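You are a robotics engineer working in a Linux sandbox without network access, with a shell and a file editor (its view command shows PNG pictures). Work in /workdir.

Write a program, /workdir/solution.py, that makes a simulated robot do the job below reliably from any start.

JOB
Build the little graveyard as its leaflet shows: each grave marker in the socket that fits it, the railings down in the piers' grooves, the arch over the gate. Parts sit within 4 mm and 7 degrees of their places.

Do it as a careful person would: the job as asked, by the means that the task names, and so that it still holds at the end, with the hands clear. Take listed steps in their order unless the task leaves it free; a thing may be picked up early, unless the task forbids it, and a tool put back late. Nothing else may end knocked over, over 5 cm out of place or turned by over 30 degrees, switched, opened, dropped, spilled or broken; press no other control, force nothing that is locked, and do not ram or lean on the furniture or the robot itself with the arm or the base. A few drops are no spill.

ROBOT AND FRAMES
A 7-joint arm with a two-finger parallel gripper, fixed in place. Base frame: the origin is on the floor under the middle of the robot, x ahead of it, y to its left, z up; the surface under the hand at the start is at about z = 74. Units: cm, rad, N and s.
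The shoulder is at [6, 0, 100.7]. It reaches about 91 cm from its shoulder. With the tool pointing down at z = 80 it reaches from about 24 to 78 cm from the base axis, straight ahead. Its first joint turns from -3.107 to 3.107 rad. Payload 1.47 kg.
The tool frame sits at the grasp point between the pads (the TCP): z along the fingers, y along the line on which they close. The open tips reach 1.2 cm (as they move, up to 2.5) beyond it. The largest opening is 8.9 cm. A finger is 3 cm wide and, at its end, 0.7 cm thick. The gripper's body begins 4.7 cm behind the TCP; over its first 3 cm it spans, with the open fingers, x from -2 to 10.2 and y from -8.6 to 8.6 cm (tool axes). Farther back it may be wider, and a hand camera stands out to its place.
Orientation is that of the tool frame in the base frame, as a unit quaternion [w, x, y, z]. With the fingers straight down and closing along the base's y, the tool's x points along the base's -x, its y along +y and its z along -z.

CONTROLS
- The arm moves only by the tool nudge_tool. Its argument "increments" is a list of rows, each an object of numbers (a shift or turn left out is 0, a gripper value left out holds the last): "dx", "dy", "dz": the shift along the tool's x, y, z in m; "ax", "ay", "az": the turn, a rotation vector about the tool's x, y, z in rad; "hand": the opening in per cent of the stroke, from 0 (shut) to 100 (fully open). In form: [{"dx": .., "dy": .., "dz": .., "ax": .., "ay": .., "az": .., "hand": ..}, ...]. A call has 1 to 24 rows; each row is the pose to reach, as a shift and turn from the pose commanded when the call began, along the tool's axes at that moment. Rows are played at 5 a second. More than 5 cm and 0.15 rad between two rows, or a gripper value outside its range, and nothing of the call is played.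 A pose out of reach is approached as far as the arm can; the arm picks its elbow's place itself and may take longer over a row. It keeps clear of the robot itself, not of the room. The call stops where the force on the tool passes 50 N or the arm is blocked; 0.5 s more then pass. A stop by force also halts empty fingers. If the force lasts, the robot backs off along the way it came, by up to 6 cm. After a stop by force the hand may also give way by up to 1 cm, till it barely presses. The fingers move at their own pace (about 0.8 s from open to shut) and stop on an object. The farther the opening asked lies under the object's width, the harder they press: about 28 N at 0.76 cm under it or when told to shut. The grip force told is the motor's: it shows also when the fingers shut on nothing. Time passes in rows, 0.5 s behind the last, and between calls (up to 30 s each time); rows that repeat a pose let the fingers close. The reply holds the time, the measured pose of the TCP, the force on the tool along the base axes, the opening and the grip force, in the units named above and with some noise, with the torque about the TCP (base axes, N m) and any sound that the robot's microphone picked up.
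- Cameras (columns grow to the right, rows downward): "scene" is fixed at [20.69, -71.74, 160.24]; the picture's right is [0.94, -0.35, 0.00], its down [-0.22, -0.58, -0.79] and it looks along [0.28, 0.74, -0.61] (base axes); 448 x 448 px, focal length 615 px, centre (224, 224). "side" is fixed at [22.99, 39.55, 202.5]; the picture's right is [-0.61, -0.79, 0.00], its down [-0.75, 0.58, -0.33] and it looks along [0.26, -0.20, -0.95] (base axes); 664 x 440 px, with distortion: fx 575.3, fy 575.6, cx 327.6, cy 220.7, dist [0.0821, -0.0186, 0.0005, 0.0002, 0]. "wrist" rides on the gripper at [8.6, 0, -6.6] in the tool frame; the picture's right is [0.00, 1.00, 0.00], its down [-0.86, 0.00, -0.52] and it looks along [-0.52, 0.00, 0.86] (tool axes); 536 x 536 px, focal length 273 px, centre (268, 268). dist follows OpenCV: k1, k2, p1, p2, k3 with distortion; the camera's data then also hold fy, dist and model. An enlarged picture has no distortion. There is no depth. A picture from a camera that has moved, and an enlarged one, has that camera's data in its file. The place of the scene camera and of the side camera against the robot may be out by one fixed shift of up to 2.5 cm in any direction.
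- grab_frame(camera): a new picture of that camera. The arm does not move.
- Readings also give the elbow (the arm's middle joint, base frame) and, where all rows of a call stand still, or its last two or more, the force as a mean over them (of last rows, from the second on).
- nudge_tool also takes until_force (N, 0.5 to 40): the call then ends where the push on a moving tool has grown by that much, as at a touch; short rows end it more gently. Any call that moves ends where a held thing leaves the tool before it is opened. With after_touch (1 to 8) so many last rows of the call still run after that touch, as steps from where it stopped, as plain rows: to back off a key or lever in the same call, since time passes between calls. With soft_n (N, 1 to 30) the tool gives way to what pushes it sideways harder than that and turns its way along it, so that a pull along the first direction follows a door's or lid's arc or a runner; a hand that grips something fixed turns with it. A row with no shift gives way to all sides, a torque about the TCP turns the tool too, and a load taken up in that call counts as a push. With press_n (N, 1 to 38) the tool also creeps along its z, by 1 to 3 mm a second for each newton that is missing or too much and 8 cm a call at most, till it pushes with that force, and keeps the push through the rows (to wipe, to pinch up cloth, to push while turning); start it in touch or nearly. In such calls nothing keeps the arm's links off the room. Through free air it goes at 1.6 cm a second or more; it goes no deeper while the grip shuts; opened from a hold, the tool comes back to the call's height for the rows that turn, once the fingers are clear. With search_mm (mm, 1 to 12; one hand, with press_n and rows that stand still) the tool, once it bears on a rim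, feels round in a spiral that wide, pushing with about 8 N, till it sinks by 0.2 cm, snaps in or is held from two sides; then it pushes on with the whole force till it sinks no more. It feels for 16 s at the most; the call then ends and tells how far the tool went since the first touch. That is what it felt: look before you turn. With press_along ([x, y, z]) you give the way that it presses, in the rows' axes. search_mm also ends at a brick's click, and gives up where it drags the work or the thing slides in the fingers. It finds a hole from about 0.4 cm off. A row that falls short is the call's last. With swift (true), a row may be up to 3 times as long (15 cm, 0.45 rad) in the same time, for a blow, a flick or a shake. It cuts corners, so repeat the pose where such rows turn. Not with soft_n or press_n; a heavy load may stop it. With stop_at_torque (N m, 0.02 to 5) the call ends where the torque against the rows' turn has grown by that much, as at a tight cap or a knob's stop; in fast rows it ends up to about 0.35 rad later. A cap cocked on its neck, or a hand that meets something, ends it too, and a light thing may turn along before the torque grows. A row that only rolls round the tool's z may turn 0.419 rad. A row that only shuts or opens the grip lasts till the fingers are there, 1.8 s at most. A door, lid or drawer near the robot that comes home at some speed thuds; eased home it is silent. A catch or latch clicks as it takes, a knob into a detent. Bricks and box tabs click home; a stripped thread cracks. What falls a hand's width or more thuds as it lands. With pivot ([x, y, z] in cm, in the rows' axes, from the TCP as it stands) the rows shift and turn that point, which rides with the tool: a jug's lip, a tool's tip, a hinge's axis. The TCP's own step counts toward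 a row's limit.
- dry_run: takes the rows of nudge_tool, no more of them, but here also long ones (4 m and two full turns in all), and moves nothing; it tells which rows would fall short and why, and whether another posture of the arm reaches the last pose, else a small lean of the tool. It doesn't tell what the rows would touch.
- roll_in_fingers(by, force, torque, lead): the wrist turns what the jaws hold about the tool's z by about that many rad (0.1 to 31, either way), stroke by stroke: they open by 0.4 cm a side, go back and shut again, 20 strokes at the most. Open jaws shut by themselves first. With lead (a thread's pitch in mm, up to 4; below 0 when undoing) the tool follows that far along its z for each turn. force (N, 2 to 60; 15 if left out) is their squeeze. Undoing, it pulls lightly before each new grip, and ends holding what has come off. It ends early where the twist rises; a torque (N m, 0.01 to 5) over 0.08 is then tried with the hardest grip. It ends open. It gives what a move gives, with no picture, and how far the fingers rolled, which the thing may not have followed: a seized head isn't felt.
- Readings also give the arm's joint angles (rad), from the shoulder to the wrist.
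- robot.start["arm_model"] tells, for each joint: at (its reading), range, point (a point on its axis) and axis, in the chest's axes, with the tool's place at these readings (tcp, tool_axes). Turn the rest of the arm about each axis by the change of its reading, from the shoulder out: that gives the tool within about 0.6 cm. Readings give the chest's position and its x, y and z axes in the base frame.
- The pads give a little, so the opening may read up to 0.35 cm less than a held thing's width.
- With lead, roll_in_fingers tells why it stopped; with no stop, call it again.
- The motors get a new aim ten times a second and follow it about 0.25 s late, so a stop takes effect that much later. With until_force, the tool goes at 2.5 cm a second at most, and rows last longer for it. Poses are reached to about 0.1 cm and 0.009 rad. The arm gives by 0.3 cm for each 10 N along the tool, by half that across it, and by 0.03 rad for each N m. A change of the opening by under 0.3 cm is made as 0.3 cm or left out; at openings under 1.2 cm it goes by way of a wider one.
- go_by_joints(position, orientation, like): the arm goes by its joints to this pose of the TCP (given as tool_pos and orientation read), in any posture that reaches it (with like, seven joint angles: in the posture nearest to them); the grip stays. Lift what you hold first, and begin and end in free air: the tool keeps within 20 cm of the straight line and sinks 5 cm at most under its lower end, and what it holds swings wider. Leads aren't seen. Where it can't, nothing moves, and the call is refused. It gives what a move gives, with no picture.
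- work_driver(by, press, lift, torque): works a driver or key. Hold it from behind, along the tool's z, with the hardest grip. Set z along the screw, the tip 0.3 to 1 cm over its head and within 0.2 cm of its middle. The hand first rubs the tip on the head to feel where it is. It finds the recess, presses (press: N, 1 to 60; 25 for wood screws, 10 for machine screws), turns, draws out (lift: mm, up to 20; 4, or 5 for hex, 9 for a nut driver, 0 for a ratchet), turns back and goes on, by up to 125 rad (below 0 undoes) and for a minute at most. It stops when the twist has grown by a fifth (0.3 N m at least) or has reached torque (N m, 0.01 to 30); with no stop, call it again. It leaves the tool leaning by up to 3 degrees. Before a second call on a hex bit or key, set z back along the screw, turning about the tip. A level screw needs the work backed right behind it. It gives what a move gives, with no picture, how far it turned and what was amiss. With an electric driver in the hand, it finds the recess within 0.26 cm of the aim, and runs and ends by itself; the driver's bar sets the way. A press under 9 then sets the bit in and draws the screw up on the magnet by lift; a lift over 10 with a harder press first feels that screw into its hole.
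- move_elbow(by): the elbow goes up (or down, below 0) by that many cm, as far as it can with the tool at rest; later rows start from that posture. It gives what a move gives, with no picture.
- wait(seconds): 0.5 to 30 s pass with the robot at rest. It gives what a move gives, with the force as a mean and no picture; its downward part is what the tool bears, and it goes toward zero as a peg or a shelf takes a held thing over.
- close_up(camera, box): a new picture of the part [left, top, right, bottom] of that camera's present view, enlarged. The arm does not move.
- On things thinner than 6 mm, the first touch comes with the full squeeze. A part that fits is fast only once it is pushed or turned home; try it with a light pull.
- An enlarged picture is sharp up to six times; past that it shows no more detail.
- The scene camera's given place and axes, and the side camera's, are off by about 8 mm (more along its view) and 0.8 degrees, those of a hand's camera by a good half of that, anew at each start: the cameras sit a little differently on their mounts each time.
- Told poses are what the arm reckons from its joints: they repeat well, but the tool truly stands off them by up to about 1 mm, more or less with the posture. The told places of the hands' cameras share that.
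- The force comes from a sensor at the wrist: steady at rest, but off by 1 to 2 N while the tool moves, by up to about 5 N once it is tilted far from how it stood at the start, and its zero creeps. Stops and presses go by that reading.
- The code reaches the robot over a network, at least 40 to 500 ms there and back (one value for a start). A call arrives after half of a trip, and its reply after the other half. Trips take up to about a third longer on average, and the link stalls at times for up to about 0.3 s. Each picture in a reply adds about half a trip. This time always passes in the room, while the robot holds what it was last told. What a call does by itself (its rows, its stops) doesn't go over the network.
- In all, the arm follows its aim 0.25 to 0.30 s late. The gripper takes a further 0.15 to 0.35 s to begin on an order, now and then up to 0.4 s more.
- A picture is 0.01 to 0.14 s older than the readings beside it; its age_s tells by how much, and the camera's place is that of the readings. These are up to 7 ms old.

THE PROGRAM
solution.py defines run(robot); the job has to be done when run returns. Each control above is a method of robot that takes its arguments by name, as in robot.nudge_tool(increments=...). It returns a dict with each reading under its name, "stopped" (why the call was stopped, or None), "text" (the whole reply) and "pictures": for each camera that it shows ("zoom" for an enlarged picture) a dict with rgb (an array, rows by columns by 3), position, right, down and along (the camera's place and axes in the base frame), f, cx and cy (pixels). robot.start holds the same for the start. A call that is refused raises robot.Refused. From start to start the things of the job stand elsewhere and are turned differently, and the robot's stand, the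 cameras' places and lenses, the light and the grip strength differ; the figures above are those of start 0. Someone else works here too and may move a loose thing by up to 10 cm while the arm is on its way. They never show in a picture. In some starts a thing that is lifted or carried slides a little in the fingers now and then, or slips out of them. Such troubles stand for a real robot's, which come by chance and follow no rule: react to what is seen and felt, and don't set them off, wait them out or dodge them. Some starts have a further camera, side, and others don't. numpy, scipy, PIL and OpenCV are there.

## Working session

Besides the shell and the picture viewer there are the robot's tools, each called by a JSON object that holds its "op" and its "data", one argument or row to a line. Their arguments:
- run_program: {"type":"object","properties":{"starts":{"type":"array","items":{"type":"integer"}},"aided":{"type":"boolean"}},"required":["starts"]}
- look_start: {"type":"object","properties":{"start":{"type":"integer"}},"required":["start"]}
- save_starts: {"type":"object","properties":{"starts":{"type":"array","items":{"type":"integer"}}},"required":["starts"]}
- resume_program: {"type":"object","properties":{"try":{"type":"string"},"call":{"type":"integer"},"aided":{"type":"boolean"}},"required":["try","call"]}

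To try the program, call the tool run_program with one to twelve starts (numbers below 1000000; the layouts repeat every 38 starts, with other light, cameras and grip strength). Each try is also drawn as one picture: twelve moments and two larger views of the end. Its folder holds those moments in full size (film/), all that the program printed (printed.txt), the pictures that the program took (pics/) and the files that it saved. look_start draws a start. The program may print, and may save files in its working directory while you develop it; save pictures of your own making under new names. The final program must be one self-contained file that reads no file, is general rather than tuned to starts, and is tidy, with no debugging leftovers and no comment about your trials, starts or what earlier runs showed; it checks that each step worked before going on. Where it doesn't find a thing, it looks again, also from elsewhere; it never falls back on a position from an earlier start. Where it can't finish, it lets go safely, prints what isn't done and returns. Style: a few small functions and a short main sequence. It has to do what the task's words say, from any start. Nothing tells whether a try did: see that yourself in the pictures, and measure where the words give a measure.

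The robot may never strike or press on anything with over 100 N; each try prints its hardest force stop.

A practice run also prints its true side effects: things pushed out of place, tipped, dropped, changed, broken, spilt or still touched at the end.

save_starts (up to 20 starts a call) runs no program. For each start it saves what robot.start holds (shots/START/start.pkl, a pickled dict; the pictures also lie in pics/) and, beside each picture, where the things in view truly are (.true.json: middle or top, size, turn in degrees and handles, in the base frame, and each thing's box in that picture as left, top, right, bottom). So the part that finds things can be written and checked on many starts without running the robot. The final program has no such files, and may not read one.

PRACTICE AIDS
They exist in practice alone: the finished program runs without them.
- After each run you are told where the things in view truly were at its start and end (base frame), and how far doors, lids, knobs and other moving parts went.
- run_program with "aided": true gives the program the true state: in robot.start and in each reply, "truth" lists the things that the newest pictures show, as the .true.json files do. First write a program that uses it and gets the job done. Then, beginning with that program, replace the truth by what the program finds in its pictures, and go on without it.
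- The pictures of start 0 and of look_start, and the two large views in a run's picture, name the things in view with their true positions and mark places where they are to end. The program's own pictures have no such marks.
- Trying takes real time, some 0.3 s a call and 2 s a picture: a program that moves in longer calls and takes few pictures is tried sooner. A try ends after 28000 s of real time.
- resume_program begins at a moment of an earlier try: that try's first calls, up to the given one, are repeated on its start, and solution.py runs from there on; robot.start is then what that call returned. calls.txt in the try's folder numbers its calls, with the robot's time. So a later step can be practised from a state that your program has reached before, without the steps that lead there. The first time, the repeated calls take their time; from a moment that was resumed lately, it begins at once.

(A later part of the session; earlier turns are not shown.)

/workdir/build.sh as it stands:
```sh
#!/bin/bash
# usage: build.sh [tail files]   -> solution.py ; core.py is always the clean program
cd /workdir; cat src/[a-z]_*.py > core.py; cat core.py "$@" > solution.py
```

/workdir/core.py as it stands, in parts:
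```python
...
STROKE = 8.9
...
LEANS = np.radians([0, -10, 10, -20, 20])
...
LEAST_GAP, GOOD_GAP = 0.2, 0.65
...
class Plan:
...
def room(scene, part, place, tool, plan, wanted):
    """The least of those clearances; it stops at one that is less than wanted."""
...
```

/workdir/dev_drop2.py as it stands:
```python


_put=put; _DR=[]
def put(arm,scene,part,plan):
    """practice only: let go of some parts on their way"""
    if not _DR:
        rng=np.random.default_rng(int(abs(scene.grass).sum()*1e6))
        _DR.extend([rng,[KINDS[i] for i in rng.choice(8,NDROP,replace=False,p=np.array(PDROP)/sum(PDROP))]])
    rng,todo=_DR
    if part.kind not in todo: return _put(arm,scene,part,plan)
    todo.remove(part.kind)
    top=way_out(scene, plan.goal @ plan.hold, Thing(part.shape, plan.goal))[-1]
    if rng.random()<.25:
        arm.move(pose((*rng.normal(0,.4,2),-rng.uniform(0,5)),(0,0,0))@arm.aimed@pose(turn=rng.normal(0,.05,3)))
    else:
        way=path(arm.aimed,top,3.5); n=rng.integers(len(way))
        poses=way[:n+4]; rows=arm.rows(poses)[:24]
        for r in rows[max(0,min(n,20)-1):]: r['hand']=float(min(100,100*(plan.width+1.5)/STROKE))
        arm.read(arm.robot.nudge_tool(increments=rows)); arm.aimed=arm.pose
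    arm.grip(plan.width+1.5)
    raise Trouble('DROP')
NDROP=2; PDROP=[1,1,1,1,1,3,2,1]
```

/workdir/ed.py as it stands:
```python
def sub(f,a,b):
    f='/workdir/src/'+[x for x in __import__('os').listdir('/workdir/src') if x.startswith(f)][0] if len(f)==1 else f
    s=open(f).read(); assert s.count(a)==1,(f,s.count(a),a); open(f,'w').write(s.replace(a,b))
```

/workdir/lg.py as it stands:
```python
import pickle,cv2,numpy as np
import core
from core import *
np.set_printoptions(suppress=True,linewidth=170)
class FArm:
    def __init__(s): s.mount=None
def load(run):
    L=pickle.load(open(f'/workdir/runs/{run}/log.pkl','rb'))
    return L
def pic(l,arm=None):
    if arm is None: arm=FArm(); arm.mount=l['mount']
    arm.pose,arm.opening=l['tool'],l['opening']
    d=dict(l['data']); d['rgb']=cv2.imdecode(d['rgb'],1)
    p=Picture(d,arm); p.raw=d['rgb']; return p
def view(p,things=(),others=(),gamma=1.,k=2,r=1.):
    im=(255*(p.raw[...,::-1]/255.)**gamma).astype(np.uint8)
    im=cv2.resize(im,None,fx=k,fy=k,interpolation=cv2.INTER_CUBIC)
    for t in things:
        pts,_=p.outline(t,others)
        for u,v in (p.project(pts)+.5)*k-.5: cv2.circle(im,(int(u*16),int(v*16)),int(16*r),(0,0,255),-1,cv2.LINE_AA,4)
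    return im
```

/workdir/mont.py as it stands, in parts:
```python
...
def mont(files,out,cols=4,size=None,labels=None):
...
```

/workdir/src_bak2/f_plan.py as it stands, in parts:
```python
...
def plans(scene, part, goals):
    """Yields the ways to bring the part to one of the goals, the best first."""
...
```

```bash
cd /workdir && python - <<'EOF'
from ed import sub
sub('f','''    width: float
    depth''','''    width: float
    opening: float      # before the fingers close
    depth''')
sub('f','''    @property
    def opening(self):
        return min(STROKE, self.width + 1.4 + 5 * abs(self.lean))

''','')
sub('f','''        leans = LEANS if width < 2.1 and depth > 0.5 else LEANS[:1]
        cost = 0.15 * rank + 0.7 * (1 / depth - 1)
        found += [Plan(hold, width, depth, lean, cost + 4 * abs(lean)) for hold, lean in product(holds, leans)]
''','''        leans = LEANS if width < 2.1 and depth > 0.5 else LEANS[:1]
        plays = (PLAY, PLAY / 2) if 3 < width < 7 else (PLAY,)
        for hold, lean, play in product(holds, leans, plays):
            cost = 0.15 * rank + 0.7 * (1 / depth - 1) + 4 * abs(lean) + PLAY - play
            found.append(Plan(hold, width, min(STROKE, width + play + 5 * abs(lean)), depth, lean, cost))
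''')
sub('f','LEAST_GAP, GOOD_GAP = 0.2, 0.65','PLAY, LEAST_GAP, GOOD_GAP = 1.4, 0.2, 0.65')
sub('f','''            least = min(rooms[p], room(scene, part, goals[g], puts[g, p], replace(plans[p], lean=0), wanted))
''','''            release = replace(plans[p], opening=min(STROKE, plans[p].width + PLAY))
            least = min(rooms[p], room(scene, part, goals[g], puts[g, p], release, wanted))
''')
EOF
./build.sh; export OMP_NUM_THREADS=1; cp o1.txt o2.txt; python t27.py > o1.txt 2>&1; diff <(sed 's/ [0-9]*s$//' o1.txt) <(sed 's/ [0-9]*s$//' o2.txt)
```

```text
7c7
<      A w1.95 d0.55 tip-10 pick lean 49 roll -1.0 cam -0.7 gap 0.21 put lean 60 roll 1.0 cam 0.9 gap 0.65 at [0. 4. 0.]
---
>      A w1.95 d0.55 tip-10 pick lean 49 roll -1.0 cam -0.7 gap 0.21 put lean 60 roll 1.0 cam 0.9 gap 0.62 at [0. 4. 0.]
21c21
<      A w1.95 d0.17 tip0 pick lean 27 roll -0.4 cam -0.0 gap 0.34 put lean 47 roll 0.0 cam -0.5 gap 0.34 at [ 0. -5.  9.]
---
>      A w1.95 d0.17 tip0 pick lean 27 roll -0.4 cam -0.0 gap 0.34 put lean 47 roll 0.0 cam -0.5 gap 0.32 at [ 0. -5.  9.]
84,86c84
<      D w6.5 d0.2 tip0 pick lean 20 roll 0.2 cam -0.3 gap 0.23 put lean 0 roll 1.3 cam 0.0 gap 0.35 at [  0. -18.  -3.]
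<      B w6.5 d0.17 tip0 pick lean 30 roll -1.9 cam -0.5 gap 0.31 put lean 60 roll 0.1 cam 0.9 gap 0.46 at [-22.  14.  -2.]
<      A w0.5 d1.0 tip0 pick lean 0 roll 1.7 cam 0.0 gap 0.65 put lean 0 roll -1.7 cam -0.0 gap 0.65 at [-7. -5.  0.]
---
>      NONE 
```

```bash
cd /workdir && ./build.sh dev_log.py dev_drop2.py && python -c "import solution"
```

```text
(no output)
```

{"op": "run_program", "data": {
  "starts": [36,37,18,41,45,50],
  "aided": true
}}

```text
start 36: the program ran to its end; ended at 1507 s after 676 calls; force stops 0; side effects: none; picture: runs/017_start36/film.png
truly, at the start (base frame, cm): short corner pier middle [51.3, 17.5, 79.0], turned -90.0 degrees; tall gate pier middle [60.8, 25.5, 80.3], turned 0.0 degrees; tall gate pier middle [60.3, -21.5, 80.3], turned -90.0 degrees; short corner pier middle [51.8, 25.0, 79.0], turned 0.0 degrees; fence railing middle [69.3, 18.5, 77.4], turned -90.0 degrees; fence railing middle [69.3, 6.5, 77.4], turned -90.0 degrees; graveyard gate middle [69.3, -4.5, 78.6], turned -90.0 degrees; gate arch middle [74.4, -21.2, 78.0], turned -122.0 degrees; round headstone middle [68.4, -33.4, 78.3], turned 77.0 degrees; pointed obelisk middle [72.8, 12.4, 79.8], turned 3.0 degrees; grave cross middle [40.2, -11.2, 78.1], turned 144.0 degrees; graveyard ground middle [55.8, -3.0, 76.2], turned -90.0 degrees; little graveyard board middle [61.8, -3.0, 75.0], turned -90.0 degrees
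truly, at the end (base frame, cm): short corner pier middle [50.6, -14.1, 79.6], turned -90.0 degrees; tall gate pier middle [50.6, -6.6, 81.0], turned 90.0 degrees; tall gate pier middle [50.6, 0.6, 81.0], turned -90.0 degrees; short corner pier middle [50.7, 8.2, 79.6], turned -90.0 degrees; fence railing middle [50.7, 4.5, 79.6], turned -90.0 degrees; fence railing middle [50.6, -10.3, 79.6], turned -90.0 degrees; graveyard gate middle [50.6, -3.0, 79.6], turned -90.0 degrees; gate arch middle [50.7, -3.0, 88.7], turned 90.0 degrees; round headstone middle [60.0, 4.8, 78.9], turned 90.0 degrees; pointed obelisk middle [60.1, -3.0, 80.4], turned 90.0 degrees; grave cross middle [60.0, -10.8, 79.6], turned -90.0 degrees; tea towel middle [54.8, -50.3, 76.0], its own corners [[54.2, -63.5, 74.1], [60.8, -52.1, 74.2], [49.1, -39.8, 74.1], [52.1, -58.7, 75.9]], 23% lying open; graveyard ground middle [55.8, -3.0, 76.2], turned -90.0 degrees; little graveyard board middle [61.8, -3.0, 75.0], turned -90.0 degrees
S11/0; CRO; OBE; HEA; slide headstone [0.  0.  0.2] [ 0. -0.  1.]; TAL; DROP; S11/3; TAL; rim1.4; rim1.4; TAL; SHO; SHO; RAI; RAI; GAT; ARC; DROP; S11/10; ARC(A t94 w1.95 d0.17); the arch does not show in the fingers; S11/10; ARC(A t94 w1.95 d0.17); slide arch [ 0.4 -0.  -0.1] [  0. -12.  -0.]; the arch does not show in the fingers; S11/10; ARC(A t94 w1.95 d0.17); a move fell short; S11/10; ARC(A t94 w1.95 d0.17); slide arch [-0.   0.1 -0.3] [-0. -5.  0.]; rim0.9; rim0.9; the arch does not sit in its place; S11/11 [810s]

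start 37: the program ran to its end; ended at 1067 s after 473 calls; force stops 0; side effects: none; picture: runs/017_start37/film.png
truly, at the start (base frame, cm): short corner pier middle [51.3, 17.5, 79.0], turned -90.0 degrees; tall gate pier middle [60.8, 25.5, 80.3], turned 0.0 degrees; tall gate pier middle [60.3, -21.5, 80.3], turned -90.0 degrees; short corner pier middle [51.8, 25.0, 79.0], turned 0.0 degrees; fence railing middle [69.3, 18.5, 77.4], turned -90.0 degrees; fence railing middle [69.3, 6.5, 77.4], turned -90.0 degrees; graveyard gate middle [69.3, -4.5, 78.6], turned -90.0 degrees; gate arch middle [71.5, -19.9, 78.0], turned 88.0 degrees; round headstone middle [60.1, -33.1, 78.3], turned -134.0 degrees; pointed obelisk middle [65.8, 18.7, 79.8], turned -22.0 degrees; grave cross middle [52.8, -22.4, 79.0], turned -104.0 degrees; graveyard ground middle [55.8, -3.0, 76.2], turned -90.0 degrees; little graveyard board middle [61.8, -3.0, 75.0], turned -90.0 degrees
truly, at the end (base frame, cm): short corner pier middle [50.6, -14.2, 79.6], turned -90.0 degrees; tall gate pier middle [50.6, -6.6, 81.0], turned 90.0 degrees; tall gate pier middle [50.6, 0.6, 81.0], turned -89.0 degrees; short corner pier middle [50.6, 8.2, 79.6], turned -90.0 degrees; fence railing middle [50.6, 4.4, 79.6], turned -91.0 degrees; fence railing middle [50.6, -10.4, 79.6], turned -91.0 degrees; graveyard gate middle [50.6, -3.0, 79.6], turned -90.0 degrees; gate arch middle [50.6, -3.0, 88.7], turned -90.0 degrees; round headstone middle [60.0, 4.8, 78.9], turned -89.0 degrees; pointed obelisk middle [60.0, -3.0, 80.4], turned -90.0 degrees; grave cross middle [60.0, -10.8, 79.6], turned -90.0 degrees; tea towel middle [54.8, -50.3, 76.0], its own corners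 [[54.2, -63.5, 74.1], [60.8, -52.1, 74.2], [49.1, -39.8, 74.1], [52.1, -58.7, 75.9]], 23% lying open; graveyard ground middle [55.8, -3.0, 76.2], turned -90.0 degrees; little graveyard board middle [61.8, -3.0, 75.0], turned -90.0 degrees
S11/0; CRO; DROP; S11/0; CRO; OBE; HEA; TAL; DROP; S11/3; TAL; TAL; SHO; SHO; RAI; RAI; GAT; ARC; S11/11 [610s]

start 18: the program ran to its end; ended at 1111 s after 481 calls; force stops 0; side effects: none; picture: runs/017_start18/film.png
truly, at the start (base frame, cm): short corner pier middle [51.3, 17.5, 79.0], turned -90.0 degrees; tall gate pier middle [60.8, 25.5, 80.3], turned 0.0 degrees; tall gate pier middle [60.3, -21.5, 80.3], turned -90.0 degrees; short corner pier middle [51.8, 25.0, 79.0], turned 0.0 degrees; fence railing middle [69.3, 18.5, 77.4], turned -90.0 degrees; fence railing middle [69.3, 6.5, 77.4], turned -90.0 degrees; graveyard gate middle [69.3, -4.5, 78.6], turned -90.0 degrees; gate arch middle [71.3, -21.9, 78.0], turned 157.0 degrees; round headstone middle [61.8, -26.1, 78.3], turned 107.0 degrees; pointed obelisk middle [74.9, -2.5, 79.8], turned -154.0 degrees; grave cross middle [39.2, -17.7, 78.1], turned 44.0 degrees; graveyard ground middle [55.8, -3.0, 76.2], turned -90.0 degrees; little graveyard board middle [61.8, -3.0, 75.0], turned -90.0 degrees
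truly, at the end (base frame, cm): short corner pier middle [50.7, 8.2, 79.6], turned -90.0 degrees; tall gate pier middle [50.6, 0.6, 81.0], turned -90.0 degrees; tall gate pier middle [50.6, -6.6, 81.0], turned -91.0 degrees; short corner pier middle [50.6, -14.2, 79.6], turned -90.0 degrees; fence railing middle [50.6, -10.4, 79.6], turned -90.0 degrees; fence railing middle [50.7, 4.4, 79.6], turned -90.0 degrees; graveyard gate middle [50.7, -3.0, 79.6], turned -90.0 degrees; gate arch middle [50.6, -3.0, 88.7], turned -90.0 degrees; round headstone middle [60.1, 4.8, 78.9], turned 90.0 degrees; pointed obelisk middle [60.0, -3.0, 80.4], turned -30.0 degrees; grave cross middle [60.0, -10.7, 79.6], turned 90.0 degrees; tea towel middle [54.8, -50.3, 76.0], its own corners [[54.2, -63.5, 74.1], [60.8, -52.1, 74.2], [49.1, -39.8, 74.1], [52.1, -58.7, 75.9]], 23% lying open; graveyard ground middle [55.8, -3.0, 76.2], turned -90.0 degrees; little graveyard board middle [61.8, -3.0, 75.0], turned -90.0 degrees
S11/0; CRO; OBE; rim1.5; HEA; TAL; TAL; rim1.4; SHO; DROP; S11/5; SHO; SHO(A t90 w2.0 d0.55); RAI; DROP; S11/7; RAI; RAI(A t90 w0.5 d1.0); GAT; ARC; S11/11 [623s]

start 41: the program ran to its end; ended at 1067 s after 489 calls; force stops 0; side effects: none; picture: runs/017_start41/film.png
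truly, at the start (base frame, cm): short corner pier middle [56.3, 22.5, 79.0], turned -90.0 degrees; tall gate pier middle [65.8, 30.5, 80.3], turned 0.0 degrees; tall gate pier middle [65.3, -16.5, 80.3], turned -90.0 degrees; short corner pier middle [56.8, 30.0, 79.0], turned 0.0 degrees; fence railing middle [74.3, 23.5, 77.4], turned -90.0 degrees; fence railing middle [74.3, 11.5, 77.4], turned -90.0 degrees; graveyard gate middle [74.3, 0.5, 78.6], turned -90.0 degrees; gate arch middle [75.5, -17.1, 78.0], turned 157.0 degrees; round headstone middle [71.7, -30.2, 78.3], turned -28.0 degrees; pointed obelisk middle [72.7, -9.5, 79.8], turned -151.0 degrees; grave cross middle [61.1, -22.8, 79.0], turned -43.0 degrees; graveyard ground middle [60.8, 2.0, 76.2], turned -90.0 degrees; little graveyard board middle [66.8, 2.0, 75.0], turned -90.0 degrees
truly, at the end (base frame, cm): short corner pier middle [55.7, -9.2, 79.6], turned -90.0 degrees; tall gate pier middle [55.7, 5.6, 81.0], turned -90.0 degrees; tall gate pier middle [55.7, -1.6, 81.0], turned -90.0 degrees; short corner pier middle [55.7, 13.2, 79.6], turned -90.0 degrees; fence railing middle [55.6, 9.3, 79.6], turned 90.0 degrees; fence railing middle [55.7, -5.4, 79.6], turned -90.0 degrees; graveyard gate middle [55.6, 2.0, 79.6], turned -90.0 degrees; gate arch middle [55.6, 1.9, 88.7], turned 90.0 degrees; round headstone middle [65.1, 9.8, 78.9], turned -90.0 degrees; pointed obelisk middle [65.1, 2.0, 80.4], turned -30.0 degrees; grave cross middle [65.0, -5.8, 79.6], turned 90.0 degrees; tea towel middle [59.8, -45.3, 76.0], its own corners [[59.1, -58.6, 74.1], [65.7, -47.1, 74.2], [54.1, -34.8, 74.1], [57.0, -53.8, 75.9]], 23% lying open; graveyard ground middle [60.8, 2.0, 76.2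], turned -90.0 degrees; little graveyard board middle [66.8, 2.0, 75.0], turned -90.0 degrees
S11/0; CRO; DROP; S11/0; OBE; HEA; CRO(D t96 w8.2 d0.55); CRO(A t93 w4.0 d0.35); slide cross [-0.2 -0.   0.1] [-1.  0.  1.]; TAL; TAL; SHO; SHO; RAI; RAI; GAT; ARC; DROP; S11/10; ARC; S11/11 [612s]

start 45: the program ran to its end; ended at 2687 s after 1174 calls; force stops 0; side effects: none; picture: runs/017_start45/film.png
truly, at the start (base frame, cm): short corner pier middle [56.3, 2.5, 79.0], turned -90.0 degrees; tall gate pier middle [65.8, 10.5, 80.3], turned 0.0 degrees; tall gate pier middle [65.3, -36.5, 80.3], turned -90.0 degrees; short corner pier middle [56.8, 10.0, 79.0], turned 0.0 degrees; fence railing middle [74.3, 3.5, 77.4], turned -90.0 degrees; fence railing middle [74.3, -8.5, 77.4], turned -90.0 degrees; graveyard gate middle [74.3, -19.5, 78.6], turned -90.0 degrees; gate arch middle [72.8, -39.8, 78.0], turned -48.0 degrees; round headstone middle [67.5, -50.0, 78.3], turned -4.0 degrees; pointed obelisk middle [71.1, -0.3, 79.8], turned -2.0 degrees; grave cross middle [57.0, -47.7, 79.0], turned 60.0 degrees
truly, at the end (base frame, cm): short corner pier middle [55.7, -29.2, 79.6], turned -90.0 degrees; tall gate pier middle [55.6, -14.4, 81.0], turned -90.0 degrees; tall gate pier middle [55.6, -21.6, 81.0], turned -90.0 degrees; short corner pier middle [55.6, -6.8, 79.6], turned -90.0 degrees; fence railing middle [55.6, -10.5, 79.6], turned -90.0 degrees; fence railing middle [55.7, -25.5, 79.6], turned -89.0 degrees; graveyard gate middle [55.6, -18.0, 79.6], turned 90.0 degrees; gate arch middle [60.1, -17.9, 77.9], turned -94.0 degrees; round headstone middle [65.0, -10.2, 78.9], turned 90.0 degrees; pointed obelisk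 middle [65.0, -18.0, 80.4], turned 90.0 degrees; grave cross middle [65.0, -25.8, 79.6], turned -90.0 degrees; graveyard ground middle [60.8, -18.0, 76.2], turned -90.0 degrees; little graveyard board middle [66.8, -18.0, 75.0], turned -90.0 degrees; little graveyard leaflet middle [93.5, -23.1, 87.3], turned -89.0 degrees
S11/0; CRO; a move was stopped: stopped in row 10: the held thing left the tool; the commanded pose is now the measured on; S11/0; OBE; HEA; slide headstone [-0.1  0.   0.2] [ 0.  1. -0.]; the headstone does not sit in its place; S11/2; CRO(D t97 w4.0 d0.35); CRO(A t93 w4.0 d0.35); a move was stopped: stopped in row 10: the held thing left the tool; the commanded pose is now the measured on; S11/2; CRO(A t97 w4.0 d0.35); TAL; TAL; slide tall pier [0.  0.  0.6] [ 0. -0.  0.]; SHO; SHO; RAI; RAI; a move was stopped: stopped in row 13: the held thing left the tool; the commanded pose is now the measured on; S11/8; RAI(B t0 w0.5 d1.0); a move was stopped: stopped in row 6: the held thing left the tool; the commanded pose is now the measured one; S11/8; RAI; GAT; DROP; S11/9; GAT(D t123 w4.7 d0.35); GAT(B t90 w4.7 d0.17); GAT(A t9 w0.5 d1.0); ARC; DROP; S11/10; no part that is due can be taken; S11/10; no part that is due can be taken; S11/10; no part that is due can be taken; S11/10; no part that is due can be taken; S11/10; no part that is due can be taken; S11/10; no part that is due can be taken; S11/10; no part that is due can be taken; Not done: arch [1477s]

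start 50: the program ran to its end; ended at 2285 s after 917 calls; force stops 0; side effects: none; picture: runs/017_start50/film.png
truly, at the start (base frame, cm): short corner pier middle [51.3, 27.5, 79.0], turned -90.0 degrees; tall gate pier middle [60.8, 35.5, 80.3], turned 0.0 degrees; tall gate pier middle [60.3, -11.5, 80.3], turned -90.0 degrees; short corner pier middle [51.8, 35.0, 79.0], turned 0.0 degrees; fence railing middle [69.3, 28.5, 77.4], turned -90.0 degrees; fence railing middle [69.3, 16.5, 77.4], turned -90.0 degrees; graveyard gate middle [69.3, 5.5, 78.6], turned -90.0 degrees; gate arch middle [71.5, -2.7, 78.0], turned -37.0 degrees; round headstone middle [70.3, -17.1, 78.3], turned 54.0 degrees; pointed obelisk middle [62.9, 24.8, 79.8], turned 32.0 degrees; grave cross middle [38.7, 12.6, 78.1], turned -2.0 degrees; graveyard ground middle [55.8, 7.0, 76.2], turned -90.0 degrees
truly, at the end (base frame, cm): short corner pier middle [50.6, 18.3, 79.6], turned -90.0 degrees; tall gate pier middle [50.6, 10.6, 81.0], turned -90.0 degrees; tall gate pier middle [50.6, 3.5, 81.0], turned -89.0 degrees; short corner pier middle [50.6, -4.2, 79.6], turned 90.0 degrees; fence railing middle [50.6, 14.5, 79.6], turned -90.0 degrees; fence railing middle [50.7, -0.3, 79.6], turned -90.0 degrees; graveyard gate middle [54.5, 5.9, 77.3], turned -67.0 degrees; gate arch middle [37.9, 7.0, 77.1], turned 90.0 degrees; round headstone middle [60.0, 14.9, 78.9], turned 90.0 degrees; pointed obelisk middle [60.0, 7.0, 80.4], turned -30.0 degrees; grave cross middle [60.0, -0.8, 79.6], turned -90.0 degrees; graveyard ground middle [55.8, 7.0, 76.2], turned -90.0 degrees; little graveyard board middle [61.8, 7.0, 75.0], turned -90.0 degrees
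S11/0; CRO; OBE; HEA; TAL; TAL; SHO; DROP; S11/5; SHO; slide short pier [-0.1 -0.   0.1] [ 0.  7. -0.]; rim1.4; SHO(A t97 w2.0 d0.55); RAI; RAI; GAT; DROP; S11/9; ARC(B t0 w1.4 d1.0); no part that is due can be taken; S11/9; no part that is due can be taken; S11/9; no part that is due can be taken; S11/9; no part that is due can be taken; S11/9; no part that is due can be taken; S11/9; no part that is due can be taken; S11/9; no part that is due can be taken; S11/9; no part that is due can be taken; S11/9; no part that is due can be taken; S11/9; no part that is due can be taken; S11/9; no part that is due can be taken; S11/9; no part that is due can be taken; Not done: gate, arch [1227s]
```

```bash
cd /workdir; ls runs/017_start45 runs/017_start45/film; grep -n "FOUND" runs/017_start45/log.txt | tail -3 | cut -c1-200;  grep -n "FOUND" runs/017_start50/log.txt | tail -11 | cut -c1-200; cat mont.py; cat > t38.py <<'EOF'
from lg import *
from mont import mont
ims=[]
for run in ('017_start45','017_start50'):
    L=load(run)
    ex=[l for l in L if 'examine' in l['who']]
    ims+=[view(pic(l),k=1) for l in ex[-8:]][:: 2 if run.endswith('50') else 1][-4:]
mont(ims,'v/a.png',4,400)
EOF
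python t38.py
```

```text
runs/017_start45:
calls.txt
film
film.png
log.pkl
log.txt
pics
printed.txt
solution.py

runs/017_start45/film:
00_0s.png
01_51s.png
02_129s.png
03_240s.png
04_371s.png
05_571s.png
06_882s.png
07_1091s.png
08_1368s.png
09_1687s.png
10_2208s.png
11_2687s.png
1278:  FOUND railing [ 55.7  -25.4   79.77] up [-0. -0.  1.] built | true-est [ 0.   -0.1  -0.17] tilt 0 est 0.2 yaw 1
1279:  FOUND gate [ 55.62 -17.9   79.76] up [0.   0.02 1.  ] built | true-est [-0.02 -0.1  -0.16] tilt 1 est 1.0 yaw -0
1280:  FOUND arch [ 60.2  -17.82  78.01] up [ 0.   -1.   -0.08]  | true-est [-0.1  -0.08 -0.11] tilt 95 est 94.6 yaw -0
1010:  FOUND cross [59.97 -0.78 79.6 ] up [ 0. -0.  1.] built | true-est [ 0.03 -0.02 -0.  ] tilt 0 est 0.3 yaw 0
1011:  FOUND obelisk [60.    6.99 80.46] up [-0. -0.  1.] built | true-est [-0.    0.01 -0.06] tilt 0 est 0.0 yaw 0
1012:  FOUND headstone [60.03 14.84 78.92] up [ 0.01 -0.01  1.  ] built | true-est [-0.03  0.06 -0.02] tilt 0 est 0.8 yaw 0
1013:  FOUND tall pier [50.64 10.6  80.96] up [ 0. -0.  1.] built | true-est [-0.04  0.    0.04] tilt 0 est 0.2 yaw -1
1014:  FOUND tall pier [50.62  3.45 80.96] up [0. 0. 1.] built | true-est [-0.02  0.05  0.04] tilt 0 est 0.3 yaw 0
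1015:  FOUND short pier [50.63 18.24 79.63] up [-0.   -0.01  1.  ] built | true-est [-0.03  0.06 -0.03] tilt 0 est 0.3 yaw 1
1016:  FOUND short pier [50.64 -4.17 79.64] up [-0. -0.  1.] built | true-est [-0.04 -0.03 -0.04] tilt 0 est 0.1 yaw -0
1017:  FOUND railing [50.65 14.48 79.77] up [0. 0. 1.] built | true-est [-0.05  0.02 -0.17] tilt 0 est 0.3 yaw 0
1018:  FOUND railing [50.64 -0.32 79.73] up [-0.    0.01  1.  ] built | true-est [ 0.06  0.02 -0.13] tilt 0 est 0.4 yaw 0
1019:  FOUND gate [54.36  5.83 77.34] up [-0.  1.  0.]  | true-est [ 0.14  0.07 -0.04] tilt 90 est 89.9 yaw 0
1020:  FOUND arch [37.88  6.99 77.18] up [0. 0. 1.]  | true-est [ 0.02  0.01 -0.08] tilt 0 est 0.1 yaw -0
import sys,cv2,numpy as np
def mont(files,out,cols=4,size=None,labels=None):
    ims=[cv2.imread(f) if isinstance(f,str) else f for f in files]
    if size: ims=[cv2.resize(i,(size,int(size*i.shape[0]/i.shape[1])),interpolation=cv2.INTER_AREA if size<i.shape[1] else cv2.INTER_CUBIC) for i in ims]
    h=max(i.shape[0] for i in ims);w=max(i.shape[1] for i in ims)
    rows=(len(ims)+cols-1)//cols
    M=np.zeros((rows*h,cols*w,3),np.uint8)
    for k,i in enumerate(ims):
        r,c=divmod(k,cols);M[r*h:r*h+i.shape[0],c*w:c*w+i.shape[1]]=i
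        if labels: cv2.putText(M,str(labels[k]),(c*w+4,r*h+18),0,0.6,(0,255,255),2)
    cv2.imwrite(out,M)
if __name__=='__main__':
    out,cols,size=sys.argv[1:4]
    fs=sys.argv[4:]
    mont(fs,out,int(cols),int(size) or None,[f.split('/')[-1][:-4] for f in fs])
```

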